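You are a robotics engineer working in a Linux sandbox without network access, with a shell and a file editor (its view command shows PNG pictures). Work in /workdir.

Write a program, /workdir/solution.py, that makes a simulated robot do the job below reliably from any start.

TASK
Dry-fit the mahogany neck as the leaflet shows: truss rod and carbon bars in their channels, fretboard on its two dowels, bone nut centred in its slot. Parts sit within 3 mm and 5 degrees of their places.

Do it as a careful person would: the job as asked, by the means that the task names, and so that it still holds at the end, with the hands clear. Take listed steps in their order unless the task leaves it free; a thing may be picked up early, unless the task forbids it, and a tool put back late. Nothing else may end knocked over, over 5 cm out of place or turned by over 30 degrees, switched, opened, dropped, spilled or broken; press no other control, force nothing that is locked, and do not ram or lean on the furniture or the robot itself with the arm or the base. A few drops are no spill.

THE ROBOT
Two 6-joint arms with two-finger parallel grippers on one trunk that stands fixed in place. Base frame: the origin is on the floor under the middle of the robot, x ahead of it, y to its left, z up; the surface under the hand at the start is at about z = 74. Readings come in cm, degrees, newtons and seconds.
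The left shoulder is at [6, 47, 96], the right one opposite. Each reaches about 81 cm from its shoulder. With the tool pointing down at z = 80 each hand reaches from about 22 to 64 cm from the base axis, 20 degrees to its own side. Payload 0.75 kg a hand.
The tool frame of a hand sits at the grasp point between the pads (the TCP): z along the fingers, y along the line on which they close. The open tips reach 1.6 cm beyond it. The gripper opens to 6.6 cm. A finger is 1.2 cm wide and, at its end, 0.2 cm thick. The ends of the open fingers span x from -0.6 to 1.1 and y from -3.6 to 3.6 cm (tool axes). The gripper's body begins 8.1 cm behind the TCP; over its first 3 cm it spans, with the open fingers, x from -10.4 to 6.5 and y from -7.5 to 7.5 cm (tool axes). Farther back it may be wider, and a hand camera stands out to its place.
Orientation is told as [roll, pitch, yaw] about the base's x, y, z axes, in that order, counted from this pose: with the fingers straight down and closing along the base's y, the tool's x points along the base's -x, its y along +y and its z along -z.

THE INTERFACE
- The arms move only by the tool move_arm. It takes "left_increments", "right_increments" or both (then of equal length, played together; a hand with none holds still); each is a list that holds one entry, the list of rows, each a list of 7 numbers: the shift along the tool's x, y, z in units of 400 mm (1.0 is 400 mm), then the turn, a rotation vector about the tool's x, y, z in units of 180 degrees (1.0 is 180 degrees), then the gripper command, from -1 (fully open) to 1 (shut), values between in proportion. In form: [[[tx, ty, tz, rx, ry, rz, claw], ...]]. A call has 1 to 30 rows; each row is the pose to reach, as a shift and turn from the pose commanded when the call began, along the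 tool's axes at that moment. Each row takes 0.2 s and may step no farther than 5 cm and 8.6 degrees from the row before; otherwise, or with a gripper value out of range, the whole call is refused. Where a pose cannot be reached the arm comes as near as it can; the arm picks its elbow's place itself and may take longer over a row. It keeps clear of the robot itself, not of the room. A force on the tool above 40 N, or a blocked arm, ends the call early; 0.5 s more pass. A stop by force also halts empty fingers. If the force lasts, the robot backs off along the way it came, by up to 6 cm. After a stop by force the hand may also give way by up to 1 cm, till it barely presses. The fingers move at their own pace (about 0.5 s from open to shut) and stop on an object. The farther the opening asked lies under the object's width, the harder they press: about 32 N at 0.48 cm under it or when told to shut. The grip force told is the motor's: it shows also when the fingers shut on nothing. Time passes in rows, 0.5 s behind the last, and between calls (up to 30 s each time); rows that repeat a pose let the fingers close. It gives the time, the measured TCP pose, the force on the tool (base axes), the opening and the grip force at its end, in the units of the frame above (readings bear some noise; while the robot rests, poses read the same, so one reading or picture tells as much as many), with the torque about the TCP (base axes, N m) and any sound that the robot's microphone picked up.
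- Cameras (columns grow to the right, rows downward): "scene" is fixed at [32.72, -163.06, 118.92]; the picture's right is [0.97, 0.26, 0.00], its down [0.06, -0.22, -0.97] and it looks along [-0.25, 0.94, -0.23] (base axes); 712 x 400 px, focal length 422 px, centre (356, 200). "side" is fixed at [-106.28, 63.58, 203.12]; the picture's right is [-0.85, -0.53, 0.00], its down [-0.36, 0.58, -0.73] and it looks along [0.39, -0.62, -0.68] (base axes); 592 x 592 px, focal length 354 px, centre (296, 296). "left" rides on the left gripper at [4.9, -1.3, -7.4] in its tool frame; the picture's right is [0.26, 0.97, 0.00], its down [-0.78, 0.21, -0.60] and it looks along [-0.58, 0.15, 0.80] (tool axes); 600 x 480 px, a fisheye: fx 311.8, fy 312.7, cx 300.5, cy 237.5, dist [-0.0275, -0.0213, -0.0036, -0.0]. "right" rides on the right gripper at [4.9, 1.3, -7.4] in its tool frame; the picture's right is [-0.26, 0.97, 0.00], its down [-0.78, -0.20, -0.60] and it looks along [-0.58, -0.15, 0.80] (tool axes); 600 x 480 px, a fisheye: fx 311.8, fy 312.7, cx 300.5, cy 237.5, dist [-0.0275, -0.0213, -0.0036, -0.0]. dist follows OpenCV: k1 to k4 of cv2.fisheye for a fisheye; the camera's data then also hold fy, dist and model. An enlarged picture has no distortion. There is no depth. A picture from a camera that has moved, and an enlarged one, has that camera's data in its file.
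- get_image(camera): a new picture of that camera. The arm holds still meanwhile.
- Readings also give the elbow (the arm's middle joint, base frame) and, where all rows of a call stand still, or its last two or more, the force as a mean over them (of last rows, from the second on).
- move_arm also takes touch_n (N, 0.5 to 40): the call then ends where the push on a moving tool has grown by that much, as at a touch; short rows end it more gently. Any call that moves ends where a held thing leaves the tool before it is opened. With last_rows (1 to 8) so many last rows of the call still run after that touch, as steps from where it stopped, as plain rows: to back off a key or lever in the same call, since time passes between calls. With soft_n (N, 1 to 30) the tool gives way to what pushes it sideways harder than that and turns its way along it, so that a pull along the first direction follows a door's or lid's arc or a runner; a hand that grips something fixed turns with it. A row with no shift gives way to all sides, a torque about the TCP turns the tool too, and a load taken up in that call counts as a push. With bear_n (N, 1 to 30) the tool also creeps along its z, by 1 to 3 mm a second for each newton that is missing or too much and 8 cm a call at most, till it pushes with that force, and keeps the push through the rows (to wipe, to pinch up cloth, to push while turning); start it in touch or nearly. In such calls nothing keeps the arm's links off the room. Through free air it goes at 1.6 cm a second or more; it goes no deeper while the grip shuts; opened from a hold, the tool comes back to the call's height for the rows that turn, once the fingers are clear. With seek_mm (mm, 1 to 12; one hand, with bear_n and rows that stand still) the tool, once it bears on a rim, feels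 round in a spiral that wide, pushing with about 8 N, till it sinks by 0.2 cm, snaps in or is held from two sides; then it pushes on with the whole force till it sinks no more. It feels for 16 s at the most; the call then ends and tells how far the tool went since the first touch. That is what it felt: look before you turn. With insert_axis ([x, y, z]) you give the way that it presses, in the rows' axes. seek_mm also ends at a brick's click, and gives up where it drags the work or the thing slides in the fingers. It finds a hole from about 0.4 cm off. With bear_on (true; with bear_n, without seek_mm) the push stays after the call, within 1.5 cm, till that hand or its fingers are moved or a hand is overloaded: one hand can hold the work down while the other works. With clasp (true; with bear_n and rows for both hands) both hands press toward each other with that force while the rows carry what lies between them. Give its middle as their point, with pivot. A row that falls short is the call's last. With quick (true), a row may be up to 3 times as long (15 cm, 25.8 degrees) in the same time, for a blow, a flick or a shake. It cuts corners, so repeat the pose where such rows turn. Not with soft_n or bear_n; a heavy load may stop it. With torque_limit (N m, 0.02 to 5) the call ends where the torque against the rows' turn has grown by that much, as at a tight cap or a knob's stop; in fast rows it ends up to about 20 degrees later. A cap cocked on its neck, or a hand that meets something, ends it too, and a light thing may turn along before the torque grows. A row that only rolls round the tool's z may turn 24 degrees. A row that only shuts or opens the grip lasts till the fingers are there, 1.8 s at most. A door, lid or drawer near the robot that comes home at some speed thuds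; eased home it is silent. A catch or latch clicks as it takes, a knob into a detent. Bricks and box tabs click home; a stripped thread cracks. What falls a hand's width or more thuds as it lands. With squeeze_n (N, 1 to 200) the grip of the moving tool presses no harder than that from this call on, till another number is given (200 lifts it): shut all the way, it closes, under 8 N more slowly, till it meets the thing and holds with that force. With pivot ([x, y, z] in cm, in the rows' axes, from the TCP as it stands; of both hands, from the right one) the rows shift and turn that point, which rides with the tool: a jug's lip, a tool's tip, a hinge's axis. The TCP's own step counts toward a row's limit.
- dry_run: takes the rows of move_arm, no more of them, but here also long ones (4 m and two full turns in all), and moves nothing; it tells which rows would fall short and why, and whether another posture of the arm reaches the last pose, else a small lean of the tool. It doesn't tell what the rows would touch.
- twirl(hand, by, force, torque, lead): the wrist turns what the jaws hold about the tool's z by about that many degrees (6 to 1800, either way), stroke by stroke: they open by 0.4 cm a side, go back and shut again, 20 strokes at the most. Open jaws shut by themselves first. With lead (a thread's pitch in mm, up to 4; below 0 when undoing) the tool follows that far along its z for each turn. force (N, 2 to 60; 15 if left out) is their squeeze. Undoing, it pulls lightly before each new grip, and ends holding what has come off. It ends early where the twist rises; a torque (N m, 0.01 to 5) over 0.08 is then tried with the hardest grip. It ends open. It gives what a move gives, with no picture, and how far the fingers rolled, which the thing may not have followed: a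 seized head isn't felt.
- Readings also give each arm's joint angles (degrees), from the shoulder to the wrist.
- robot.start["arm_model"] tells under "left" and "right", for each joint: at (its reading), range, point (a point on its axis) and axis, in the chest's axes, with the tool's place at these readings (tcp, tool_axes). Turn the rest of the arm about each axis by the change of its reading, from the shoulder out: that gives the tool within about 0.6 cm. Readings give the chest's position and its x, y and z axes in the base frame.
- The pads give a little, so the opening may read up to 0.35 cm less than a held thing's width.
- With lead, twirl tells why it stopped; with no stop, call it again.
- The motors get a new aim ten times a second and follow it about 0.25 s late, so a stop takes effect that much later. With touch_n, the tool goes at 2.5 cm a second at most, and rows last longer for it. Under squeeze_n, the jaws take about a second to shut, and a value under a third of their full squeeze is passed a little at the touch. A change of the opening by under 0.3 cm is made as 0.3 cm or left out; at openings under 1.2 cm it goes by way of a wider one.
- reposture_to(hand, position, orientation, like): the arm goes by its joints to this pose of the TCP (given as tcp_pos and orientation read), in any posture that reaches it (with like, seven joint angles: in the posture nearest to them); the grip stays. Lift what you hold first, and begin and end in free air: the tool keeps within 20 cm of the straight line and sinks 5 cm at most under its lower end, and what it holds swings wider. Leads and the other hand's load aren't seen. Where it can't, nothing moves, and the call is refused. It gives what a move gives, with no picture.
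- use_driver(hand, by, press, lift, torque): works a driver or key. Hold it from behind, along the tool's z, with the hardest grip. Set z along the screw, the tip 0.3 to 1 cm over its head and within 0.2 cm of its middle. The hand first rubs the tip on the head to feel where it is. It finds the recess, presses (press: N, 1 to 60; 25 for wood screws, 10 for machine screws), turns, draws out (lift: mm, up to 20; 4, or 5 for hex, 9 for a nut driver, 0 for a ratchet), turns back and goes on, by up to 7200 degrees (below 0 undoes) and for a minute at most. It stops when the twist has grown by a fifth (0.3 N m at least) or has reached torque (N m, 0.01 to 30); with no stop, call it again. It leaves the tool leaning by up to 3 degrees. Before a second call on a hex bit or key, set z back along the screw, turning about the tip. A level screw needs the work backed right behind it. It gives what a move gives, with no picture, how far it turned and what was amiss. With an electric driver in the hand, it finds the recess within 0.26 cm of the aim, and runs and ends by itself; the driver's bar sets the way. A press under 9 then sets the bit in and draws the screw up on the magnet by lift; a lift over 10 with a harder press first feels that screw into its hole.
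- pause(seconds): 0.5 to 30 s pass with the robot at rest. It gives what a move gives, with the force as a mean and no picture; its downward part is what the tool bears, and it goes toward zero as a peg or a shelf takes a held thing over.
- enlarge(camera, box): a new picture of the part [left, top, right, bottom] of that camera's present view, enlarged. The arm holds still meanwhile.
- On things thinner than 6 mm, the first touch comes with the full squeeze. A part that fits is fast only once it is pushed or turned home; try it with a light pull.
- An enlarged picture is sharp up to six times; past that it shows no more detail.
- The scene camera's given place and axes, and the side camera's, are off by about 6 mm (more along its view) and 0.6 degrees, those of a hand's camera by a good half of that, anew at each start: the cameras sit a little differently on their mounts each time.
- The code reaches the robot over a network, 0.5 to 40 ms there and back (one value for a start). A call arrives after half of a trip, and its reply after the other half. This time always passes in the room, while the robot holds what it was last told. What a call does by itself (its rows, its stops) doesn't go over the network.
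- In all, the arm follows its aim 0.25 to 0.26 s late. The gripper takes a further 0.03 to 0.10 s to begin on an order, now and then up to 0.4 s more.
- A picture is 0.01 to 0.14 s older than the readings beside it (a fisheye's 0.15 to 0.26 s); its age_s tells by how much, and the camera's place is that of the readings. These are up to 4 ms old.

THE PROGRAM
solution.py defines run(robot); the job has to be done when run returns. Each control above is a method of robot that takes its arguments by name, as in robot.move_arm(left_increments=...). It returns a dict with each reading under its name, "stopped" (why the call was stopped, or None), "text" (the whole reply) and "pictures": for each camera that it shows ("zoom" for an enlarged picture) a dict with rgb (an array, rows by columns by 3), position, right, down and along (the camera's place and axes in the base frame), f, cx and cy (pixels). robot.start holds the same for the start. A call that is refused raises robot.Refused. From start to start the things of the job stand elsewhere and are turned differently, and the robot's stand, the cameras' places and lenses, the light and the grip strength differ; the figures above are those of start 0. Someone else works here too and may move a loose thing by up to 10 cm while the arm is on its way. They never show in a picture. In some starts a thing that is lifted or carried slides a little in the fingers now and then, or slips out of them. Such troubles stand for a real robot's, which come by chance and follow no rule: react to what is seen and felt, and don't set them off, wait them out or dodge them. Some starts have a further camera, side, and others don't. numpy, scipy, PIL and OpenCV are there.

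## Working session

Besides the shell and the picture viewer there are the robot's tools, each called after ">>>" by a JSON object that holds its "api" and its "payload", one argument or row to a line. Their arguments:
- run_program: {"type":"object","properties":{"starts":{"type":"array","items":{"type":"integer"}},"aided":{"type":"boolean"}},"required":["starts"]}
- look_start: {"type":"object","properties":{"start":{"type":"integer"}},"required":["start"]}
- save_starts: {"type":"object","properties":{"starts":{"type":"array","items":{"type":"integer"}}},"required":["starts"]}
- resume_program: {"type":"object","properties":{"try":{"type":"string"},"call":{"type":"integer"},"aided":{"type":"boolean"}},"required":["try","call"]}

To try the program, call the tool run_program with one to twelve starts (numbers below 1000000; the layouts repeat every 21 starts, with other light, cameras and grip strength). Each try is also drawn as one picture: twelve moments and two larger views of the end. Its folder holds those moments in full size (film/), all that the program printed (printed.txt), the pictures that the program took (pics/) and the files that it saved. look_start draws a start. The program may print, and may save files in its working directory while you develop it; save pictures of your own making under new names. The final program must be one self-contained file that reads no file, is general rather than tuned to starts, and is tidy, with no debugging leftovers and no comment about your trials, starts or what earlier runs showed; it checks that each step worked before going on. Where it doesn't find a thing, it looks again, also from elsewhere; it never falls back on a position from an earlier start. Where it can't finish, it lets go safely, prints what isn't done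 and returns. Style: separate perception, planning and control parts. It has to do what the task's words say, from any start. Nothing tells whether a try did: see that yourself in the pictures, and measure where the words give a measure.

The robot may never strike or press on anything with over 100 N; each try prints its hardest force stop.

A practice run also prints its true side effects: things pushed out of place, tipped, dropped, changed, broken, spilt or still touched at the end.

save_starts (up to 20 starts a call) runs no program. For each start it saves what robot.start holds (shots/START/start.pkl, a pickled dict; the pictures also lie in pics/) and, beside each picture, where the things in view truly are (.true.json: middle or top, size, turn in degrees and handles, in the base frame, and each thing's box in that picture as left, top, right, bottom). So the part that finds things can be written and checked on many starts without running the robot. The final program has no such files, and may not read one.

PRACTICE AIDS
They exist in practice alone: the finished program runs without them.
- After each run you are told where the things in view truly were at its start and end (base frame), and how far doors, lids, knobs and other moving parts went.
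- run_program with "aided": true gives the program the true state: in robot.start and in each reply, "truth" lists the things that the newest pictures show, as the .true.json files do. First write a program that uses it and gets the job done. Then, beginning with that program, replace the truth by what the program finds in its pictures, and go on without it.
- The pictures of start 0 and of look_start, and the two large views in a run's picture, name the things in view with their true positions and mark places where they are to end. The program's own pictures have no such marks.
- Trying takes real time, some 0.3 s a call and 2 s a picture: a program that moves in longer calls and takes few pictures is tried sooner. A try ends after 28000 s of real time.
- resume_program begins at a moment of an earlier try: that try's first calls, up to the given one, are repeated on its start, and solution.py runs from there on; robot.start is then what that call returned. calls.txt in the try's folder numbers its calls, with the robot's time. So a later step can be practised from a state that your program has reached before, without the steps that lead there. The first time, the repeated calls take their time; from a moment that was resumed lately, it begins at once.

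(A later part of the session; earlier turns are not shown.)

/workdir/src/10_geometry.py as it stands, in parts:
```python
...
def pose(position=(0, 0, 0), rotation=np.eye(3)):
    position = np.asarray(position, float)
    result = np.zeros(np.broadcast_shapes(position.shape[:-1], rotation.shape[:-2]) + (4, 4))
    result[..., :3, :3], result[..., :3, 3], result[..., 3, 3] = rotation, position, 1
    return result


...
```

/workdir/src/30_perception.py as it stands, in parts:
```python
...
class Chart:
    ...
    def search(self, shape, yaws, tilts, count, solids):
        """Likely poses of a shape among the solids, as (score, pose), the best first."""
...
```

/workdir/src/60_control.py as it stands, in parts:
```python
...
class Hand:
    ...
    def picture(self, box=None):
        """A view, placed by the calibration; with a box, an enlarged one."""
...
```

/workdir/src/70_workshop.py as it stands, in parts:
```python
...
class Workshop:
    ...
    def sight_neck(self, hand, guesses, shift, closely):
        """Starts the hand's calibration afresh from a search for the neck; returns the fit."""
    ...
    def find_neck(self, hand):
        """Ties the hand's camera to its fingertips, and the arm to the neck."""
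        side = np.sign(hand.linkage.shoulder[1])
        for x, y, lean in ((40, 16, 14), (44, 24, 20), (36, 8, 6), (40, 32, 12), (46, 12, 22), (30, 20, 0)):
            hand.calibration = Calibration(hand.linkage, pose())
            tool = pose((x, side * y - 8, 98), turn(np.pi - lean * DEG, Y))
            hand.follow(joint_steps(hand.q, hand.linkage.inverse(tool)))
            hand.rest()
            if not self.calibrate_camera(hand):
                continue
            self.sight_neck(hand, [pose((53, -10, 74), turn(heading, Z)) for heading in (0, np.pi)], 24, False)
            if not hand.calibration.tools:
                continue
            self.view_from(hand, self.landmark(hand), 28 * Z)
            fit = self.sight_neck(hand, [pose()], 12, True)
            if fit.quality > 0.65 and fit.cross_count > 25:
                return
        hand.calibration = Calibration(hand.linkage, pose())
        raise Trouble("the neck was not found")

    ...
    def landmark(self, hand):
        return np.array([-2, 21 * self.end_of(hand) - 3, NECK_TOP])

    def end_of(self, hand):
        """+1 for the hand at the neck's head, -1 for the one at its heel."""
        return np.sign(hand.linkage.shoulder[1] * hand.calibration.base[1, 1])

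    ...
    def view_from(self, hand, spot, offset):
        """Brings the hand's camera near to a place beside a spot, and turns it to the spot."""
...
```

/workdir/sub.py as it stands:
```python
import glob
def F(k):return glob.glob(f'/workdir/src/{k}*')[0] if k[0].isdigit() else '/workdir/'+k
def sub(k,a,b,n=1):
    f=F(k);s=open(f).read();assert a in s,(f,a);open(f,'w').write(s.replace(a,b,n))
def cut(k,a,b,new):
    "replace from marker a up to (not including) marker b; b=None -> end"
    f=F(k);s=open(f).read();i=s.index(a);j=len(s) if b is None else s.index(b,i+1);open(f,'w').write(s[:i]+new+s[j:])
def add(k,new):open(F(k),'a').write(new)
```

```bash
cd /workdir && ls runs/044_start196/pics | head; cat src/30_perception.py | sed -n 1,260p
```

```text
000_left.json
000_left.png
000_right.json
000_right.png
000_scene.json
000_scene.png
000_side.json
000_side.png
005_right.json
005_right.png
# ======================================================================================================
# Perception: fits the models' edges to pictures, and searches pictures for the neck and the parts
# ======================================================================================================
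class View:
    """One picture, with its lens, its camera's place and the bodies that hide something in it.

    Its doubt is the covariance of that place, for twists about the frame's origin. The fingers are in the camera's frame.
    """

    def __init__(self, picture):
        self.picture = picture
        self.height, self.width = picture["rgb"].shape[:2]
        self.focal = picture["f"]
        self.reported = frame(picture["position"], picture["right"], picture["down"], picture["along"])
        self.place = self.reported
        self.doubt = np.zeros((6, 6))
        self.q = None
        self.fingers = []
        self.screens = []

    @property
    def eye(self):
        return origin(self.place)

    def pixels(self, points):
        local = (points - self.eye) @ self.place[:3, :3]
        lens = self.picture
        if lens.get("model") == "fisheye":
            radius = np.maximum(norm(local[..., :2]), 1e-9)
            angle = np.arctan2(radius, local[..., 2])
            bent = angle * np.polyval([*lens["dist"][::-1], 1], np.minimum(angle, 1.2) ** 2)
            flat = local[..., :2] * (bent / radius)[..., None] * (lens["f"], lens["fy"])
        else:
            flat = local[..., :2] / np.maximum(local[..., 2:], 1e-3) * lens["f"]
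        return flat + (lens["cx"] - 0.5, lens["cy"] - 0.5)

    def shows(self, points, margin=4, beyond=0.0):
        """Tells which points lie in the picture and behind no body, with no finger up to so far beyond them."""
        pixels, sight = self.pixels(points), unit(points - self.eye)
        seen = np.all((pixels > margin) & (pixels < (self.width - margin, self.height - margin)), axis=-1)
        seen &= sight @ self.place[:3, 2] > 0.55
        for finger in self.fingers:
            seen[seen] = ~finger.at(self.place).hides(self.eye, (points + beyond * sight)[seen], 0.04)
        for solid in self.screens:
            seen[seen] = ~solid.hides(self.eye, points[seen], -0.05)
        return seen

    def colours(self, pixels, blur=0.6):
        image = cv2.GaussianBlur(self.picture["rgb"].astype(np.float32), (0, 0), blur)
        grid = pixels.reshape(len(pixels), -1, 2).astype(np.float32)
        colours = cv2.remap(image, grid, None, cv2.INTER_LINEAR, borderMode=cv2.BORDER_REPLICATE)
        return colours.reshape(*pixels.shape[:-1], 3)


def log_colour(colours):
    return np.log(colours + 15)


def placed(edges, place):
    moved = edges.copy()
    moved["point"] = carry(place, edges["point"])
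    for name in ("tangent", "inward", "faces"):
        moved[name] = edges[name] @ place[:3, :3].T
    return moved


def visible_edges(view, shape, place):
    """The samples of a shape that a view should show."""
    eye = point(inverse(place), view.eye)
    edges = shape.edges[shape.edges["spacing"] * view.focal >= shape.gap * norm(shape.edges["point"] - eye)]
    sight = unit(edges["point"] - eye)
    facing = dot(edges["faces"], sight[:, None]) < 0
    edges = edges[(facing[:, 0] != facing[:, 1]) & (abs(dot(sight, edges["tangent"])) < 0.97)]
    edges = edges[view.shows(carry(place, edges["point"]), beyond=4)]
    for solid in shape.solids:
        edges = edges[~solid.hides(eye, edges["point"], -0.04)]
    return edges


@dataclass
class Matches:
    """Model points, each with the plane through the camera and the picture edge found for it."""
    points: np.ndarray
    eyes: np.ndarray
    normals: np.ndarray
    pixel: np.ndarray
    found: np.ndarray
    crosswise: np.ndarray

    def misses(self, place):
        return dot(carry(place, self.points) - self.eyes, self.normals)

    def slopes(self, place, pivot):
        return np.hstack([self.normals, np.cross(carry(place, self.points) - pivot, self.normals)])


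def match_edges(view, shape, place, reach):
    """Looks for the picture's edge within reach (cm) to either side of each visible sample."""
    local = visible_edges(view, shape, place)
    if len(local) == 0:
        return Matches(*np.zeros((3, 0, 3)), np.zeros(0), *np.zeros((2, 0), bool))
    edges = placed(local, place)
    points, sight = edges["point"], edges["point"] - view.eye
    across = unit(np.cross(sight, edges["tangent"]))
    across *= np.where(dot(across, edges["inward"]) < 0, -1, 1)[:, None]
    pixels = view.pixels(points)
    pixel = norm(sight) / view.focal
    slope = (view.pixels(points + pixel[:, None] * across) - pixels)
    span = np.clip(reach / pixel, 2.5, 60)
    step = max(0.6, span.max() / 30)
    offsets = step * np.arange(-int(span.max() / step) - 5, int(span.max() / step) + 6)
    profile = view.colours(pixels[:, None] + offsets[:, None] * slope[:, None], max(0.6, step))
    change = gaussian_filter1d(log_colour(profile), 1.7, axis=1, order=1) * 5
    strength = np.where(edges["contrast"].any(axis=1)[:, None], dot(change, edges["contrast"][:, None]),
                        0.6 * norm(change))
    peaks = (strength >= np.roll(strength, 1, 1)) & (strength > np.roll(strength, -1, 1)) & (strength > 0.07)
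    peaks &= abs(offsets) <= span[:, None]
    crosswise = abs(local["tangent"] @ shape.axis) < 0.7
    if shape.tint is not None:
        peaks[crosswise] &= maximum_filter1d(log_colour(profile[crosswise]) @ shape.tint, 7, axis=1, origin=-3) > 0.1
    merit = peaks * np.sqrt(abs(strength)) * np.exp(-(offsets / span[:, None]) ** 2)
    rows, best = np.arange(len(points))[:, None], merit.argmax(axis=1).clip(5, len(offsets) - 6)[:, None]
    window = best + np.arange(-4, 5)
    rise = gaussian_filter1d(profile, 1.0, axis=1, order=1)
    weight = np.maximum(dot(rise[rows, window], rise[rows, best]), 0) ** 2 + 1e-9
    offset = dot(weight, offsets[window]) / weight.sum(axis=1)
    normals = unit(np.cross(sight + (offset * pixel)[:, None] * across, edges["tangent"]))
    normals *= np.sign(dot(normals, across))[:, None]
    return Matches(local["point"], np.tile(view.eye, (len(points), 1)), normals, pixel, peaks.any(axis=1), crosswise)


@dataclass
class Fit:
    """A pose, what the pictures tell about it (for twists about the pivot), and how well they bear it out."""
    place: np.ndarray
    information: np.ndarray
    support: float = 0.0
    count: int = 0
    cross_support: float = 0.0
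    cross_count: int = 0

    @property
    def quality(self):
        """The share of edges that fit, lowered where the few edges across the shape's length do not."""
        return min(self.support, (self.cross_support * self.cross_count + 4) / (self.cross_count + 4) + 0.25)

    @property
    def merit(self):
        """Ranks fits to the same pictures: edges that fit count for it, the others against it."""
        return (self.support - 0.3) * self.count + 4 * (self.cross_support - 0.15) * self.cross_count


def fit_shape(views, shape, guess, doubt, reaches, pivot=None):
    """Moves a shape from its guessed pose onto the pictures' edges, searching ever nearer.

    The doubt is the guess's six standard deviations or its covariance. Each view may have its own small
    errors: a twist, and an outline too wide or too narrow.
    """
    if not views:
        return Fit(guess, np.zeros((6, 6)))
    pivot = origin(guess) if pivot is None else pivot
    least = np.diag(spread(shape.fuzz * (0.3 + abs(guess[0, 3]) / 10), 0.001) ** 2)
    prior = block_diag(np.diag(doubt ** -2.0) if doubt.ndim == 1 else np.linalg.inv(doubt),
                       *(block_diag(np.linalg.inv(repivoted(view.doubt, pivot) + least), shape.fuzz ** -2) for view in views))
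    place, errors = guess, np.zeros((len(views), 7))
    for reach in reaches:
        groups = [match_edges(view, shape, twisted(place, error[:6], pivot), reach) for view, error in zip(views, errors)]
        matches = Matches(*(np.concatenate(column) for column in zip(*(vars(group).values() for group in groups))))
        if len(matches.points) == 0:
            return Fit(guess, np.zeros((6, 6)))
        by_error = block_diag(*(np.column_stack([group.slopes(place, pivot), -np.ones(len(group.points))]) for group in groups))
        noise, cross = np.hypot(0.4 * matches.pixel, 0.012), matches.crosswise
        share = np.minimum(0.5, 40 / np.where(cross, cross.sum(), (~cross).sum()))
        for shrink in (0.6, 0.4, 0.25, 0.2):
            misses = matches.misses(place) + by_error @ errors.ravel()
            weights = matches.found * share / (np.maximum(noise, reach * shrink) ** 2 + misses ** 2)
            slopes = np.hstack([matches.slopes(place, pivot), by_error])
            information = slopes.T @ (weights[:, None] * slopes) + prior
            pull = slopes.T @ (weights * misses) + prior @ np.r_[twist_between(guess, place, pivot), errors.ravel()]
            step = -np.linalg.solve(information, pull)
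            place, errors = twisted(place, step[:6], pivot), errors + step[6:].reshape(-1, 7)
    close = matches.found & (abs(matches.misses(place) + by_error @ errors.ravel()) < 3 * noise)
    return Fit(place, np.linalg.inv(np.linalg.inv(information)[:6, :6]) - prior[:6, :6], close.mean(), len(close),
               close[cross].sum() / max(cross.sum(), 1), cross.sum())


def fit_board(views, guess):
    """Fits the fretboard as it lies level or, if that is clearly better, as it leans on something."""
    level = fit_shape(views, BOARD, guess, BOARD_KIND.doubt, narrowing(0.4))
    leaning = fit_shape(views, BOARD, level.place, spread(0.3, (4, 8, 1)), narrowing(0.9))
    return leaning if leaning.quality > level.quality + 0.08 else level


def narrowing(reach):
    """Search widths that shrink from the given one."""
    return [*np.geomspace(reach, 0.06, int(np.log(reach / 0.06) / 0.5) + 2), 0.06]


def plane_grid(xs, ys, z, cell):
    x, y = np.meshgrid(np.arange(*xs, cell), np.arange(*ys, cell), indexing="ij")
    return np.stack([x, y, np.full_like(x, z)], axis=-1)


def search_neck(view, guess, shift, yaws, pitches, cell):
    """Correlates the neck's edges with a picture laid flat; returns the neck's pose as that view has it."""
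    eye, camera = point(inverse(guess), view.eye), view.place
    view.place = inverse(guess) @ camera
    edges = NECK.edges[NECK.edges["spacing"] >= cell]
    facing = dot(edges["faces"], (edges["point"] - eye)[:, None]) < 0
    edges = edges[(facing[:, 0] != facing[:, 1]) & ~NECK.solids[1].hides(eye, edges["point"], -0.04)]
    flat = eye + (edges["point"] - eye) * ((NECK_TOP - eye[2]) / (edges["point"][:, 2:] - eye[2]))
    low, high = flat.min(axis=0)[:2] - cell, flat.max(axis=0)[:2] + cell
    template = np.zeros((*np.ceil((high - low) / cell).astype(int), 2), np.float32)
    np.add.at(template, tuple(np.round((flat[:, :2] - low) / cell).astype(int).T),
              unit(edges["inward"][:, :2]) * (1, 3) * np.sign(edges["contrast"][:, :1]))
    grid = plane_grid((low[0] - shift, high[0] + shift), (low[1] - shift, high[1] + shift), NECK_TOP, cell)
    clear = finger_free(view).astype(np.float32)
    start, best = view.place, (-np.inf, None)
    for yaw, pitch in itertools.product(yaws, pitches):
        view.place = twisted(start, (0, 0, 0, pitch * DEG, 0, yaw * DEG), eye)
        pixels = view.pixels(grid).astype(np.float32)
        light = cv2.GaussianBlur(log_colour(view.colours(pixels)) @ np.float32(LIGHT), (0, 0), 1.2)
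        slope = np.stack(np.gradient(light), axis=-1)
        slope *= (cv2.remap(clear, pixels, None, cv2.INTER_NEAREST) / (norm(slope) + 0.03))[..., None]
        _, score, _, corner = cv2.minMaxLoc(cv2.matchTemplate(slope, template, cv2.TM_CCORR))
        if score > best[0]:
            best = score, shifted(view.place, (shift - corner[1] * cell, shift - corner[0] * cell, 0))
    view.place = camera
    return camera @ inverse(best[1])


def finger_free(view):
    """A mask of the picture that is 0 on the hand's own fingers and at the dark rim of the lens."""
    dark = (cv2.GaussianBlur(view.picture["rgb"], (0, 0), 1.5).max(axis=2) < 80).astype(np.uint8)
    disc = cv2.getStructuringElement(cv2.MORPH_ELLIPSE, (19, 19))
    large = cv2.dilate(cv2.morphologyEx(dark, cv2.MORPH_OPEN, disc), disc) & dark
    return 1 - cv2.dilate(large, np.ones((9, 9), np.uint8))


def ramp(values, low, high):
    return np.clip((values - low) / (high - low), 0, 1)


def on_bench(points, margin):
    return (points[..., 0] > BENCH_X[0] + margin) & (points[..., 1] < BENCH_Y[1] - margin)


def colour_classes(view):
    """How black, azure, white and brown each pixel is, judged against the bench's wood; None if that is not seen.

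    Black is what is much darker than its near surroundings, which holds in shade and in glare alike.
    """
    bench = plane_grid((BENCH_X[0] + 1, 16), (BENCH_Y[0] + 1, BENCH_Y[1] - 1), 0, 0.7).reshape(-1, 3)
    bench = bench[view.shows(bench)]
    if len(bench) < 60:
        return None
    wood = np.median(log_colour(view.colours(view.pixels(bench)[None]))[0], axis=0)
    colour = log_colour(cv2.GaussianBlur(view.picture["rgb"].astype(np.float32), (0, 0), 0.7)) - np.float32(wood)
    light, cool = colour[..., 0], colour[..., 2] - colour[..., 0]
    dip = cv2.morphologyEx(light, cv2.MORPH_BLACKHAT, np.ones((int(0.03 * view.focal) * 2 + 1,) * 2))
```

```bash
cd /workdir && export OPENBLAS_NUM_THREADS=1 && ls runs/044_start196/pics; cat dev.py | head -60; grep -h " first " runs/04[234]_start*/out.txt | awk '{print $5,$6,$7,$8,$9,$10,$11,$12}' | grep ' n1 ' | sort -k5 | cut -c1-60 | awk '{printf "%s %s %s; ", $1,$4,$6}' | fold -w 200
```

```text
000_left.json
000_left.png
000_right.json
000_right.png
000_scene.json
000_scene.png
000_side.json
000_side.png
005_right.json
005_right.png
006_zoom.json
006_zoom.png
007_zoom.json
007_zoom.png
008_right.json
008_right.png
# offline helpers: exec(open('dev.py').read())
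import glob,pickle,time,sys,json,os
for _f in sorted(glob.glob('/workdir/src/*.py')):exec(compile(open(_f).read(),_f,'exec'))
exec(open('/workdir/devlib.py').read())
def _pp(p):return '(%.2f %.2f %.2f) y%.1f p%.1f r%.1f'%(*origin(p),np.arctan2(-p[0,1],p[1,1])/DEG,np.arcsin(p[2,1].clip(-1,1))/DEG,np.arcsin(-p[2,0].clip(-1,1))/DEG) if p is not None else 'None'
first sup x; first sup x; first sup x; first sup x; first sup x; first sup x; first sup x; first sup x; first sup x; first sup x; first sup x; first sup x; first sup x; first sup x; first sup x; first
 sup x; first sup x; first sup x; first sup x; first sup x; first sup x; first sup x; first sup x; first sup x; first sup x; first sup x; first sup x; first sup x; first sup x; first sup x; first sup 
x; first sup x; first sup x; first sup x; first sup x; first sup x; first sup x; first sup x; first sup x; first sup x; first sup x; first sup x; first sup x; first sup x; first sup x; first sup x; fi
rst sup x; first sup x; first sup x; first sup x; first sup x; first sup x; first sup x; first sup x; first sup x; first sup x; first sup x; first sup x; first sup x; first sup x; first sup x; first s
up x; first sup x; first sup x; first sup x; first sup x; first sup x; first sup x; first sup x; first sup x; first sup x; first sup x; first sup x; first sup x; first sup x; first sup x; first sup x;
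 first sup x; first sup x; first sup x; first sup x; first sup x; first sup x; first sup x; first sup x; first sup x; first sup x; first sup x; first sup x; first sup x; first sup x; first sup x; firs
t sup x; first sup x; first sup x; first sup x; first sup x; first sup x; first sup x; first sup x; first sup x; first sup x; first sup x; first sup x; first sup x; first sup x; first sup x; first sup
 x; first sup x; first sup x; first sup x; first sup x; first sup x; first sup x; first sup x; first sup x; first sup x; first sup x; first sup x; first sup x; first sup x; first sup x; first sup x; f
irst sup x; first sup x; first sup x; first sup x; first sup x; first sup x; first sup x; first sup x; first sup x; first sup x; first sup x; first sup x; first sup x; first sup x; first sup x; first 
sup x; first sup x; first sup x; first sup x; first sup x; first sup x; first sup x; first sup x; first sup x; first sup x; first sup x; 
```

```bash
cd /workdir && export OPENBLAS_NUM_THREADS=1 && python3 - <<'EOF'
import glob,re
rows=[]
for f in glob.glob('runs/04[234]_start*/out.txt')+glob.glob('runs/03[6789]_start*/out.txt'):
    L=[l for l in open(f) if ' first ' in l]
    o=[]
    for l in L:
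        m=re.search(r'first (\w+) n(\d) sup ([\d.]+)/(\d+) x ([\d.]+)/(\d+) d \[([^\]]*)\]',l)
        d=[float(x) for x in m[7].split()]
        o.append('%s%s:%s/%s,%s/%s%s'%(m[1][0],m[2],m[3],m[4],m[5],m[6],'!' if abs(d[5])>90 else ''))
    if len(L)!=4 or any('!' in x for x in o):print(f.split('/')[1],*o)
EOF
cat devlib.py | head -50
```

```text
043_start154 r1:0.32/306,0.40/10! r1:0.87/285,0.80/10 r1:0.94/1133,0.97/91 l1:0.35/208,0.16/25 l1:0.84/182,0.80/25 l1:0.97/664,0.98/131
044_start196 r1:0.74/165,0.33/3!
042_start112 r1:0.37/245,0.29/7 r1:0.86/288,0.70/10 r1:0.94/1143,0.98/90 l1:0.91/139,0.85/13 l1:0.95/617,0.95/130
044_start238 r1:0.72/175,1.00/2 r1:0.93/1149,0.86/86 l1:0.28/226,0.33/15! l1:0.82/177,0.79/24 l1:0.97/636,1.00/131
044_start217 r1:0.38/239,0.29/7 r1:0.89/288,0.89/9 r1:0.95/1141,0.98/91 l1:0.59/130,0.19/21 l1:0.97/555,1.00/88
043_start175 r1:0.74/174,1.00/2 r1:0.94/1155,0.83/86 l1:0.34/290,0.21/28 l1:0.81/186,0.79/24 l1:0.97/659,1.00/132
042_start110 r1:0.90/288,0.80/5 r1:0.80/1135,0.07/90 r1:0.96/326,0.91/11 r1:0.98/1131,0.98/90 l1:0.88/189,0.85/20 l1:0.91/625,1.00/98
037_start65 r1:0.92/224,0.33/6 r1:0.98/1136,0.98/93 l1:0.90/123,0.81/21 l1:0.98/648,1.00/106 r1:0.96/137,0.83/12 l1:0.95/146,0.96/23 r1:0.93/135,0.92/12 l1:0.97/146,0.96/23
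037_start79 r1:0.93/252,0.43/7 r1:0.99/1142,0.98/89 l1:0.88/186,0.81/21 l1:0.97/874,1.00/104 r1:0.97/135,0.83/12 l1:1.00/158,1.00/23 r1:0.98/134,0.83/12 l1:1.00/156,1.00/23 r1:0.96/136,0.83/12 l1:1.00/156,1.00/23
038_start95 r1:0.98/385,0.86/14 r1:0.94/1159,0.96/91 l1:0.98/178,0.97/29 l1:0.89/610,1.00/139 r1:0.95/381,0.89/18 l1:0.96/357,1.00/28 r1:0.96/379,0.88/17 l1:0.96/351,1.00/26
037_start68 r1:0.92/263,0.40/5 r1:0.97/1150,0.98/89 l1:0.88/194,0.89/19 l1:0.92/628,1.00/102 r1:0.97/383,0.88/17 l1:0.95/145,1.00/18 r1:0.98/137,0.92/12 l1:0.94/103,1.00/15
036_start3 r1:0.98/384,0.80/15 r1:0.97/1150,0.93/90 l1:0.96/193,0.91/32 l1:0.98/706,1.00/135 r1:0.96/391,0.89/19 l1:0.98/354,1.00/28 r1:0.97/379,0.88/17 l1:0.99/358,1.00/28 r1:0.97/379,0.94/17 l1:0.98/354,1.00/28 r1:0.96/382,0.88/17 l1:0.98/358,1.00/28
038_start90 r1:0.98/254,1.00/14 r1:0.98/1134,0.98/90 l1:0.97/309,0.80/15 l1:0.98/945,1.00/127 r1:0.97/347,0.89/18 l1:0.98/318,1.00/22 r1:0.96/368,0.78/18 l1:0.98/364,1.00/23
038_start101 r1:0.93/242,1.00/3 r1:0.98/1141,0.98/90 l1:0.89/207,0.85/20 l1:0.97/636,1.00/104 r1:0.98/397,0.89/18 l1:0.97/153,1.00/22 r1:0.44/389,0.76/17 r1:0.35/153,0.33/3 r1:0.33/198,0.25/8 r1:0.36/140,0.50/2 r1:0.35/215,0.23/13! r1:0.42/231,0.29/7 r1:0.20/234,0.10/20!
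038_start94 r1:0.98/370,0.85/13 r1:0.98/1123,0.94/90 l1:0.99/246,1.00/29 l1:0.97/867,1.00/100 r1:0.99/109,0.92/12 l1:1.00/160,1.00/23
037_start74 r1:0.97/381,0.85/13 r1:0.94/1156,0.93/91 l1:0.98/184,1.00/29 l1:0.88/616,0.99/141 r1:0.95/380,0.83/18 l1:0.95/343,1.00/28 r1:0.96/130,0.83/12 l1:0.94/148,1.00/23 r1:0.97/129,0.92/12 l1:0.93/153,1.00/23
037_start80 r1:0.93/241,0.67/3 r1:0.99/1147,0.98/89 l1:0.92/168,0.95/20 l1:0.97/627,1.00/106 r1:0.97/390,0.88/17 l1:0.98/343,1.00/27
037_start64 r1:0.97/258,1.00/14 r1:0.98/1134,0.96/90 l1:0.97/320,0.82/11 l1:0.95/923,1.00/127 r1:0.96/326,0.82/17 l1:0.97/360,1.00/21
038_start104 r1:0.98/389,0.80/15 r1:0.96/1153,0.96/90 l1:0.98/200,0.97/30 l1:0.96/617,1.00/142 r1:0.99/161,0.92/12 l1:1.00/166,1.00/23 r1:0.99/162,0.92/12 l1:1.00/166,1.00/23
038_start100 r1:0.92/244,0.57/7 r1:0.98/1149,0.98/89 l1:0.89/169,0.81/21 l1:0.97/844,1.00/101 r1:0.98/148,0.83/12 l1:0.99/147,0.96/23
038_start87 r1:0.97/384,0.79/14 r1:0.98/1152,0.94/90 l1:0.96/194,0.91/32 l1:0.99/696,1.00/135 r1:0.98/131,0.77/13 l1:0.98/174,0.96/23
036_start0 r1:0.98/343,0.91/11 r1:0.99/1136,0.97/90 l1:0.97/248,1.00/29 l1:0.97/632,1.00/140 r1:0.98/391,0.89/18 l1:0.97/354,1.00/28
038_start102 r1:0.98/325,0.73/11 r1:0.98/1126,0.97/90 l1:0.98/225,1.00/29 l1:0.98/650,1.00/140 r1:0.98/389,0.88/17 l1:0.97/375,1.00/27 r1:0.99/153,0.93/14 l1:0.98/169,1.00/23
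038_start86 r1:0.94/221,1.00/1 r1:0.98/1129,0.98/93 l1:0.94/134,0.90/20 l1:0.98/640,1.00/102 r1:0.96/137,0.83/12 l1:0.97/153,1.00/23
np.set_printoptions(precision=3,suppress=True,linewidth=190)
def dot_at(im,u,col,r=1.2):
    if np.all(abs(u)<5000):cv2.circle(im,tuple(int(v) for v in np.round(u*16)),int(r*16),col,-1,cv2.LINE_AA,4)
def canvas(view):return np.ascontiguousarray(view.picture['rgb'][...,::-1]).copy()
def draw(view,shape,place,im=None,reach=.06):
    im=canvas(view) if im is None else im
    m=match_edges(view,shape,place,reach)
    if not len(m.points):return im
    ok=m.found&(abs(m.misses(place))<3*np.hypot(.4*m.pixel,.012))
    for u,k in zip(view.pixels(carry(place,m.points)),ok):dot_at(im,u,(0,255,0) if k else(255,0,255),1.3)
    return im
def wire(view,solids,im=None,col=(0,255,255)):
    im=canvas(view) if im is None else im
    for s in solids:
        for u in view.pixels(s.wires(.15)):dot_at(im,u,col,.7)
    return im
def sheet(ims,cols=4,size=400,out='/workdir/v/a.png'):
    o=[]
    for i in ims:
        s=size/max(i.shape[:2]);i=cv2.resize(i,None,fx=s,fy=s,interpolation=cv2.INTER_AREA if s<1 else cv2.INTER_CUBIC);o.append(i)
    h=max(i.shape[0] for i in o);w=max(i.shape[1] for i in o)
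    o=[cv2.copyMakeBorder(i,0,h-i.shape[0],0,w-i.shape[1],0) for i in o]
    while len(o)%cols:o.append(o[0]*0)
    cv2.imwrite(out,np.vstack([np.hstack(o[k:k+cols]) for k in range(0,len(o),cols)]))
def label(im,t):
    cv2.putText(im,t,(4,22),0,.7,(0,0,0),4);cv2.putText(im,t,(4,22),0,.7,(0,255,255),1);return im
def tw(t):return np.r_[t[:3],t[3:]/DEG]
def load_survey(d):
    S=pickle.load(open(glob.glob(f'/workdir/runs/{d}*/survey.pkl')[0],'rb'));V=[]
    for e in S['views']:
        v=View(e['picture']);vars(v).update(e);v.fingers=[Solid(c) for c in e['fingers']];V.append(v)
    return S,V
def part_ortho(V,place,xs,ys,z,cell,maxres=.06):
    import warnings;warnings.simplefilter('ignore')
    G0=plane_grid(xs,ys,z,cell);GG=carry(place,G0.reshape(-1,3)).reshape(G0.shape);out=[];FF=[finger_free(v) for v in V]
    for k in range(0,GG.shape[1],200):
        G=GG[:,k:k+200];st=[np.full(G.shape,np.nan,np.float32)]
        C=G[::5,::5]
        for v,ff in zip(V,FF):
            res=norm(C-v.eye)/v.focal/(unit(v.eye-C)@place[:3,2])
            if not((res<maxres)&(res>0)).any():continue
            ok=v.shows(C.reshape(-1,3)).reshape(C.shape[:2])&(res<maxres)&(res>0)
            if not ok.any():continue
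            px=v.pixels(G).astype(np.float32)
            ok=np.kron(ok,np.ones((5,5),bool))[:G.shape[0],:G.shape[1]]&(cv2.remap(ff,px,None,cv2.INTER_NEAREST)>0)
            c=v.colours(px,.3);c[~ok]=np.nan;st.append(c)
        out.append(np.nanmedian(np.array(st),0))
    return np.nan_to_num(np.hstack(out)).clip(0,255).astype(np.uint8)[...,::-1].copy()
def ticks(im,xs,ys,cell):
    for y in range(int(np.ceil(ys[0])),int(ys[1])+1):
```

View /workdir/runs/044_start196/pics/008_right.png

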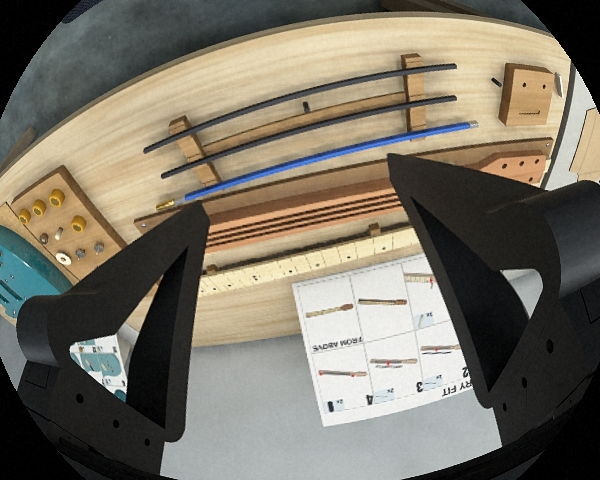

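```bash
cd /workdir && python3 - <<'EOF'
from sub import *
sub('70','''            if not hand.calibration.tools:
                continue
            self.view_from(hand, self.landmark(hand), 28 * Z)
            fit = self.sight_neck(hand, [pose()], 12, True)
            if fit.quality > 0.65 and fit.cross_count > 25:
                return
''','''            if hand.calibration.tools and self.face_landmark(hand):
                fit = self.sight_neck(hand, [pose()], 12, True)
                if fit.quality > 0.65 and fit.cross_count > 25:
                    return
''')
sub('70','''        if not hand.calibration.tools:
            return False
        spot = self.landmark(hand)
        self.view_from(hand, spot, 28 * Z)
        wide = hand.picture()
''','''        if not hand.calibration.tools or not self.face_landmark(hand):
            return False
        wide, spot = hand.picture(), self.landmark(hand)
''')
sub('70','''    def end_of(self, hand):''','''    def face_landmark(self, hand):
        """Brings the hand's camera over its end of the neck; tells whether it gets there."""
        with suppress(Trouble):
            self.view_from(hand, self.landmark(hand), 28 * Z)
            return True
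        return False

    def end_of(self, hand):''')
sub('70','((40, 16, 14), (44, 24, 20), (36, 8, 6),','((40, 16, 14), (44, 24, 22), (36, 8, 6),')
EOF
grep -vE ' look |^ *land' runs/044_start190/out.txt | cut -c1-170 | awk '/dowel|Setb/' | head -70
```

```text
[ 36 c118 410s]   cand dowel 1.47 q0.81/145 (-21.78 22.41 0.92) y41.3 p-0.1 r0.1
[ 39 c127 422s] inspect dowel sup 0.92/120 x 0.85/48 (-21.84 22.43 1.11) y49.9 p0.8 r0.2 d  w 6.60 T[-21.7 22.3 0.9] y208 t0
[ 40 c127 422s] found dowel (-21.84 22.43 1.11) y49.9 p0.8 r0.2
[ 41 c127 433s]   cand dowel 0.85 q0.54/107 (-3.23 36.24 0.82) y39.9 p4.7 r1.9
[ 44 c136 442s] inspect dowel sup 0.20/128 x 0.10/48 (-3.46 36.55 1.01) y42.0 p8.7 r21.5 d  w 6.60 T[-21.7 22.3 0.9] y208 t0
[ 45 c136 442s]   cand dowel 0.77 q0.51/96 (-4.96 36.24 0.79) y41.5 p3.7 r-0.3
[ 48 c145 451s] inspect dowel sup 0.20/120 x 0.12/48 (-5.14 36.52 0.87) y43.0 p6.0 r17.7 d  w 6.60 T[-21.7 22.3 0.9] y208 t0
[ 49 c145 451s]   cand dowel 0.72 q0.46/118 (-4.22 36.26 0.16) y165.4 p89.7 r-0.3
[ 52 c154 461s] inspect dowel sup 0.20/132 x 0.09/44 (-4.01 36.36 -0.16) y125.4 p86.2 r-2.2 d  w 6.60 T[-21.7 22.3 0.9] y208 t0
[ 53 c154 461s] found dowel None
Setback: there is no way for the right hand.
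[ 93 c316 840s]   cand dowel 1.26 q0.65/185 (-21.83 22.43 0.78) y78.3 p1.6 r-3.0
[ 96 c325 850s] inspect dowel sup 0.91/120 x 0.88/48 (-21.84 22.42 1.08) y84.4 p0.5 r-0.4 d  w 6.60 T[-21.7 22.3 0.9] y208 t0
[ 97 c325 850s] found dowel (-21.84 22.42 1.08) y84.4 p0.5 r-0.4
[ 98 c325 855s]   cand dowel 0.89 q0.39/142 (13.17 10.66 2.94) y79.1 p-11.1 r-9.4
[101 c335 867s] inspect dowel sup 0.24/120 x 0.42/48 (13.24 10.82 2.79) y82.6 p-10.6 r-4.8 d  w 6.60 T[-21.7 22.3 0.9] y208 t0
[102 c335 867s]   cand dowel 0.78 q0.45/166 (-22.14 22.99 0.34) y-20.1 p89.7 r0.2
[105 c345 879s] inspect dowel sup 0.14/112 x 0.23/31 (-22.09 23.09 0.39) y159.7 p88.3 r-1.1 d  w 6.60 T[-21.7 22.3 0.9] y208 t0
[106 c345 879s]   cand dowel 0.74 q0.26/114 (12.35 -10.80 2.32) y60.1 p0.3 r-1.6
[109 c357 894s] inspect dowel sup 0.55/29 x 0.50/24 (12.75 -10.72 1.20) y59.7 p0.5 r0.6 d  w 6.60 T[-23.2 1.2 0.9] y-45 t0
[110 c357 894s] found dowel None
[211 c740 1400s] plan dowel left cost 0.3 tip [0 0.17 0.33] z [0 0.17 -0.98] y [1 0 0] q [-39 27 116 3 50 1] [-30 50 65 -4 59 -132] to (1.25 13.15 2.80) y-160.0
[215 c753 1412s] measure dowel sup 0.82/128 x 0.72/72 (-21.78 22.30 0.99) y53.2 p0.2 r0.1 d [0.07 -0.12 -0.09][-0.5 -0.2 -1.3] w 3.41 T[-21.7 22.3 0.9] y208 t0
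[220 c778 1445s] measure dowel sup 0.84/75 x 0.83/30 (0.87 13.36 4.97) y-160.3 p-1.5 r-0.7 d [0.04 -0.01 0.11][1.1 -0.1 -0.1] w 0.43 T[0.8 13.3 4.9] y-1 t1
[225 c792 1465s] measure dowel sup 0.80/74 x 0.83/30 (1.23 13.34 4.57) y-159.6 p1.4 r1.2 d [0.02 -0.01 0.03][-0.4 -0.4 -0.1] w 0.48 T[1.1 13.3 4.5] y1 t3
[231 c817 1527s] measure dowel sup 0.95/84 x 0.97/36 (1.26 13.21 3.03) y-160.4 p2.5 r2.0 d [0.01 0.06 0.23][-1.6 -2.7 -0.4] w 1.56 T[1.2 13.2 3] y1 t4
[237 c845 1571s] measure dowel sup 0.94/67 x 0.97/36 (1.30 13.24 2.84) y-161.1 p-4.1 r1.2 d [0.05 0.09 0.04][4.3 0.3 -1.2] w 1.99 T[1.2 13.1 2.9] y2 t3
Setback: the dowel was not found.
[262 c950 1699s]   cand dowel 1.03 q0.46/71 (12.52 -13.84 2.23) y20.0 p1.8 r-2.2
[265 c961 1715s] inspect dowel sup 0.69/32 x 0.62/24 (12.68 -13.76 1.15) y21.9 p0.1 r0.5 d  w 6.60 T[1.2 13.1 2.9] y2 t3
[266 c961 1715s] found dowel (12.68 -13.76 1.15) y21.9 p0.1 r0.5
[267 c961 1724s] plan dowel NONE
Setback: the dowel is out of reach.
[291 c1064 1890s]   cand dowel 0.77 q0.48/119 (-11.98 36.32 0.81) y40.2 p7.1 r2.3
[294 c1073 1902s] inspect dowel sup 0.19/134 x 0.10/48 (-11.93 36.27 1.13) y41.0 p18.4 r9.7 d  w 6.55 T[-23.2 1.2 0.9] y-45 t0
[295 c1073 1902s]   cand dowel 0.74 q0.41/122 (-8.50 36.30 0.83) y40.1 p5.1 r2.7
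[298 c1082 1913s] inspect dowel sup 0.18/134 x 0.10/48 (-8.39 36.27 1.08) y42.7 p15.4 r6.0 d  w 6.55 T[-23.2 1.2 0.9] y-45 t0
[299 c1082 1913s]   cand dowel 0.74 q0.44/121 (-9.88 36.32 0.84) y40.3 p5.4 r2.1
[302 c1091 1924s] inspect dowel sup 0.18/132 x 0.08/48 (-9.87 36.24 1.06) y41.5 p16.6 r7.4 d  w 6.55 T[-23.2 1.2 0.9] y-45 t0
[303 c1091 1924s] found dowel None
Setback: the dowel was not found.
[327 c1196 2062s]   cand dowel 0.67 q0.41/70 (12.71 -13.69 1.08) y21.9 p-0.9 r0.5
[330 c1207 2078s] inspect dowel sup 0.57/28 x 0.54/24 (12.66 -13.75 1.13) y21.7 p-1.3 r1.2 d  w 6.60 T[1.2 13.1 2.9] y2 t3
[331 c1207 2078s]   cand dowel 0.67 q0.34/102 (-4.17 36.16 0.92) y40.7 p2.9 r-4.5
[334 c1217 2088s] inspect dowel sup 0.13/120 x 0.10/48 (-4.45 36.71 2.28) y39.7 p-5.5 r7.5 d  w 6.55 T[-23.2 1.2 0.9] y-45 t0 old
[335 c1217 2088s]   cand dowel 0.58 q0.29/112 (-4.66 36.23 0.27) y87.4 p87.7 r-0.0
[338 c1226 2096s] inspect dowel sup 0.33/132 x 0.11/44 (-4.62 36.35 -0.26) y123.0 p83.0 r-3.7 d  w 6.55 T[-23.2 1.2 0.9] y-45 t0 old
[339 c1226 2096s] found dowel None
Setback: the dowel was not found.
[363 c1328 2235s]   cand dowel 0.89 q0.46/145 (13.24 10.92 2.64) y19.4 p-8.2 r-7.1
[366 c1338 2246s] inspect dowel sup 0.17/120 x 0.25/48 (13.30 10.95 2.81) y18.2 p-6.0 r-4.6 d  w 6.55 T[1.2 13.1 2.9] y2 t3
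[367 c1338 2246s]   cand dowel 0.86 q0.43/72 (13.38 16.76 2.64) y20.3 p4.0 r-7.9
[370 c1349 2262s] inspect dowel sup 0.24/124 x 0.50/48 (13.38 16.78 2.71) y19.8 p3.5 r-17.3 d  w 6.55 T[1.2 13.1 2.9] y2 t3
[371 c1349 2262s]   cand dowel 0.74 q0.27/94 (12.88 -5.64 2.07) y19.4 p0.2 r0.6
[374 c1361 2278s] inspect dowel sup 0.59/32 x 0.54/24 (12.90 -5.60 1.19) y20.1 p-1.3 r1.0 d  w 6.60 T[1.2 13.1 2.9] y2 t3 old
[375 c1361 2278s] found dowel None
Setback: the dowel was not found.
[399 c1464 2402s]   cand dowel 0.83 q0.52/79 (12.70 -13.71 1.10) y21.9 p0.9 r-0.2
[402 c1475 2419s] inspect dowel sup 0.62/32 x 0.62/24 (12.66 -13.75 1.17) y22.8 p0.3 r1.7 d  w 6.60 T[1.2 13.1 2.9] y2 t3
[403 c1475 2419s] found dowel (12.66 -13.75 1.17) y22.8 p0.3 r1.7
[404 c1475 2423s] plan dowel NONE
Setback: the dowel is out of reach.
Not fitted: dowel, fretboard, nut.
```

```bash
cd /workdir && export OPENBLAS_NUM_THREADS=1 && sed -n 260,400p src/30_perception.py; cat exp/top.py; python3 exp/top.py 044_start190:1 044_start190:3
```

```text
    dip = cv2.morphologyEx(light, cv2.MORPH_BLACKHAT, np.ones((int(0.03 * view.focal) * 2 + 1,) * 2))
    neutral = ramp(cool, 0.95, 0.75)
    return np.stack([ramp(dip, 0.3, 0.65) * ramp(cool, -0.1, 0.08) * neutral, ramp(cool, 0.7, 1.0),
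                     ramp(cool, 0.1, 0.24) * ramp(light, -0.6, -0.4) * neutral, ramp(cool, -0.06, -0.18)], axis=-1)


class Chart:
    """The space just above the bench in cells, each with the share of views that see a colour there."""
    CELL, LEVEL = 0.2, 0.4
    LOW, HIGH = np.array([-25, -40, 0.2]), np.array([27, 38, 5.1])

    def __init__(self, views, sticks=()):
        """The sticks, given by their two ends, are left out of every picture."""
        coarse = plane_grid(*np.transpose([self.LOW[:2] + 0.5, self.HIGH[:2]]), 0, 1.0)
        self.levels = np.arange(self.LOW[2], self.HIGH[2], self.LEVEL)
        size = (5 * coarse.shape[1], 5 * coarse.shape[0])
        sums = np.zeros((len(self.levels), *size[::-1], 4), np.float32)
        self.cover = np.zeros(sums.shape[:-1], np.float32)
        for view in views:
            classes, clear = colour_classes(view), finger_free(view).astype(np.float32)
            for spot in (spot for ends in sticks for spot in np.linspace(*ends, 90)):
                if unit(spot - view.eye) @ view.place[:3, 2] > 0.5:
                    radius = 0.62 * view.focal / ((spot - view.eye) @ view.place[:3, 2]) + 1.5
                    cv2.circle(clear, view.pixels(spot).round().astype(int).tolist(), int(radius), 0, -1)
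            for level, z in enumerate(self.levels if classes is not None else ()):
                points = coarse + z * Z
                weight = ramp(norm(points - view.eye) ** 2 / view.focal / (view.eye[2] - z), 0.26, 0.12)
                weight *= on_bench(view.eye + (points - view.eye) * view.eye[2] / (view.eye[2] - z), 0.4)
                weight[weight > 0] *= view.shows(points[weight > 0])
                pixels = cv2.resize(view.pixels(points).astype(np.float32), size)
                weight = cv2.resize(weight.astype(np.float32), size) * cv2.remap(clear, pixels, None, cv2.INTER_NEAREST)
                sums[level] += cv2.remap(classes.astype(np.float32), pixels, None, cv2.INTER_LINEAR) * weight[..., None]
                self.cover[level] += weight
        self.shares = sums / (self.cover[..., None] + 0.6)

    def scores(self, stance, places):
        """How well the colours bear out a shape in one of its stances, at each of many poses."""
        attitude, marks = stance
        cells = (carry(places, marks[:, :3] @ attitude) - self.LOW) / (self.CELL, self.CELL, self.LEVEL) - (0.5, 0.5, 0)
        index = [cells[..., 2].clip(0), cells[..., 0], cells[..., 1], np.broadcast_to(marks[:, 3], cells.shape[:-1])]
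        return map_coordinates(self.shares, index, order=1) @ marks[:, 4]

    def score(self, shape, place):
        """The best score at a pose, or just above it for a shape that is sunk into the neck."""
        return max(self.scores(stance, shifted(place, np.outer((0, 0.5), Z))).max() for stance in shape.stances)

    def peaks(self, flat, marks, yaws, count):
        """The best (x, y, yaw) for probes on a flattened chart."""
        best, best_yaw = np.full(flat.shape[:2], -1.0), np.zeros(flat.shape[:2])
        for yaw in yaws:
            cells = np.round((marks[:, :3] @ turn(yaw, Z).T)[:, :2] / self.CELL).astype(int)
            half, score = abs(cells).max(axis=0), 0
            for colour in np.unique(marks[:, 3]):
                kernel, chosen = np.zeros(2 * half + 1, np.float32), marks[:, 3] == colour
                np.add.at(kernel, tuple((cells[chosen] + half).T), marks[chosen, 4])
                score = score + cv2.filter2D(flat[..., int(colour)], -1, kernel, borderType=cv2.BORDER_CONSTANT)
            best_yaw[score > best] = yaw
            best = np.maximum(best, score)
        cells = np.argwhere(best == maximum_filter(best, 7))
        cells = cells[np.argsort(-best[tuple(cells.T)])[:count]]
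        return [(*(self.LOW[:2] + (cell + 0.5) * self.CELL), best_yaw[tuple(cell)]) for cell in cells]

    def search(self, shape, yaws, tilts, count, solids):
        """Likely poses of a shape among the solids, as (score, pose), the best first."""
        found = []
        for attitude, marks in shape.stances:
            heights = marks[marks[:, 4] > 0, 2] - (shape.corners @ attitude.T)[:, 2].min()
            layers = uniform_filter1d(self.shares, 1 + round(np.ptp(heights) / self.LEVEL), axis=0)
            flats = layers.max(axis=0), layers[abs(self.levels - heights.mean() - 0.1).argmin()]
            for x, y, yaw in (peak for flat in flats for peak in self.peaks(flat, marks, yaws * DEG, count)):
                turned = turn(yaw, Z) @ turn(np.array(tilts) * DEG, X) @ attitude
                lowest = carry(pose(rotation=turned), shape.corners)[..., 2].min(axis=-1)
                lifts = np.arange(0, NECK_TOP + 0.7, 0.1)[:, None] - lowest
                places = pose((x, y, 0) + lifts[..., None] * Z, turned).reshape(-1, 4, 4)
                scores = self.scores((attitude, marks), places)
                possible = (i for i in np.argsort(-scores)[:30] if can_lie(shape, places[i], solids))
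                found += [(scores[i], places[i]) for i in itertools.islice(possible, 1)]
        found.sort(key=lambda entry: -entry[0])
        corners = [carry(place, shape.corners) for _, place in found]
        return [entry for i, entry in enumerate(found) if all(norm(corners[i] - better).max() > 0.35 for better in corners[:i])]

    def erase(self, solid):
        """Forgets the colours under and around a solid."""
        cells = plane_grid(*np.transpose([self.LOW[:2] + self.CELL / 2, self.HIGH[:2]]), self.LOW[2], self.CELL)
        self.shares[:, solid.distance(cells) < 1] = 0

    def leaflet(self):
        """The leaflet as an obstacle, from the large white patch behind the neck; None if there is none."""
        white = (self.shares[0, ..., WHITE] > 0.45).astype(np.uint8)
        white[:int((8 - self.LOW[0]) / self.CELL)] = 0
        count, labels, boxes, _ = cv2.connectedComponentsWithStats(cv2.morphologyEx(white, cv2.MORPH_OPEN, np.ones((7, 7))))
        if count < 2 or boxes[1:, cv2.CC_STAT_WIDTH].max() * self.CELL < 15:
            return None
        patch = labels == 1 + boxes[1:, cv2.CC_STAT_WIDTH].argmax()
        columns = np.flatnonzero(patch.any(axis=0))
        xs, ys = (self.LOW[:2] + np.column_stack([patch.argmax(axis=0)[columns], columns]) * self.CELL).T
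        slope, offset = siegelslopes(xs, ys)
        return leaflet_solid(np.array([(offset + slope * y, y, 0) for y in ys[[0, -1]]]))


def can_lie(shape, place, solids):
    """Tells whether a shape sticks in no solid. A small one has to touch one, while a long one may lie on unknown props."""
    gap = clearance(carry(place, shape.wires), [BENCH, *solids])
    return gap > -0.35 and (gap < 0.3 or shape.size.max() > 10) and clearance(origin(place), solids) > 0


def black_share(views, points):
    """The share of the points that are not seen to be coloured: on average over the sharp views, and in all of them at once."""
    seen, coloured = [], []
    for view in views:
        colour = log_colour(view.colours(view.pixels(points)[None]))[0]
        seen.append(view.shows(points, beyond=4) & (norm(points - view.eye) < 0.06 * view.focal))
        coloured.append(seen[-1] & (abs(colour[:, 2] - colour[:, 0]) > 0.33))
    return 1 - np.sum(coloured) / np.sum(seen) if np.any(seen) else 0.0, 1 - np.any(coloured, axis=0).mean()


def lies_flush(views, goal, within):
    """Tells whether a carbon bar fills its channel with neither end higher than so much.

    Its edges are no guide there, since they cannot be told from the many other edges along the neck.
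    """
    top = BAR.size[2] / 2
    for ys in (np.arange(-17, -8.0, 0.5), np.arange(17, 8.0, -0.5)):
        face, above = (carry(goal, list(itertools.product(xs, ys, [z]))) for xs, z in (([0], top), ((-0.18, 0.18), top + within)))
        if black_share(views, face)[0] < 0.6 or black_share(views, above)[1] > 0.7:
            return False
    return True


def near_views(views, shape, place, count=12):
    """The views that show a shape most sharply."""
    points = carry(place, shape.wires[::max(1, len(shape.wires) // 40)])
    worth = [view.shows(points).mean() * view.focal / norm(view.eye - origin(place)) for view in views]
    return [views[i] for i in np.argsort(worth)[::-1][:count] if worth[i] > 0]
exec(open('/workdir/exp/roll.py').read().split("if __name__")[0])
ims=[]
for a in sys.argv[1:]:
    run,n=a.split(':');V,S=load_sv(run,int(n))
    for v in V:v.screens=[]
    im=part_ortho(V,pose(),(-19,19),(-40,35),1.5,.1,.12)
    ims.append(label(ticks(im,(-19,19),(-40,35),.1)*1,a[4:]))
sheet(ims,2,750)
```

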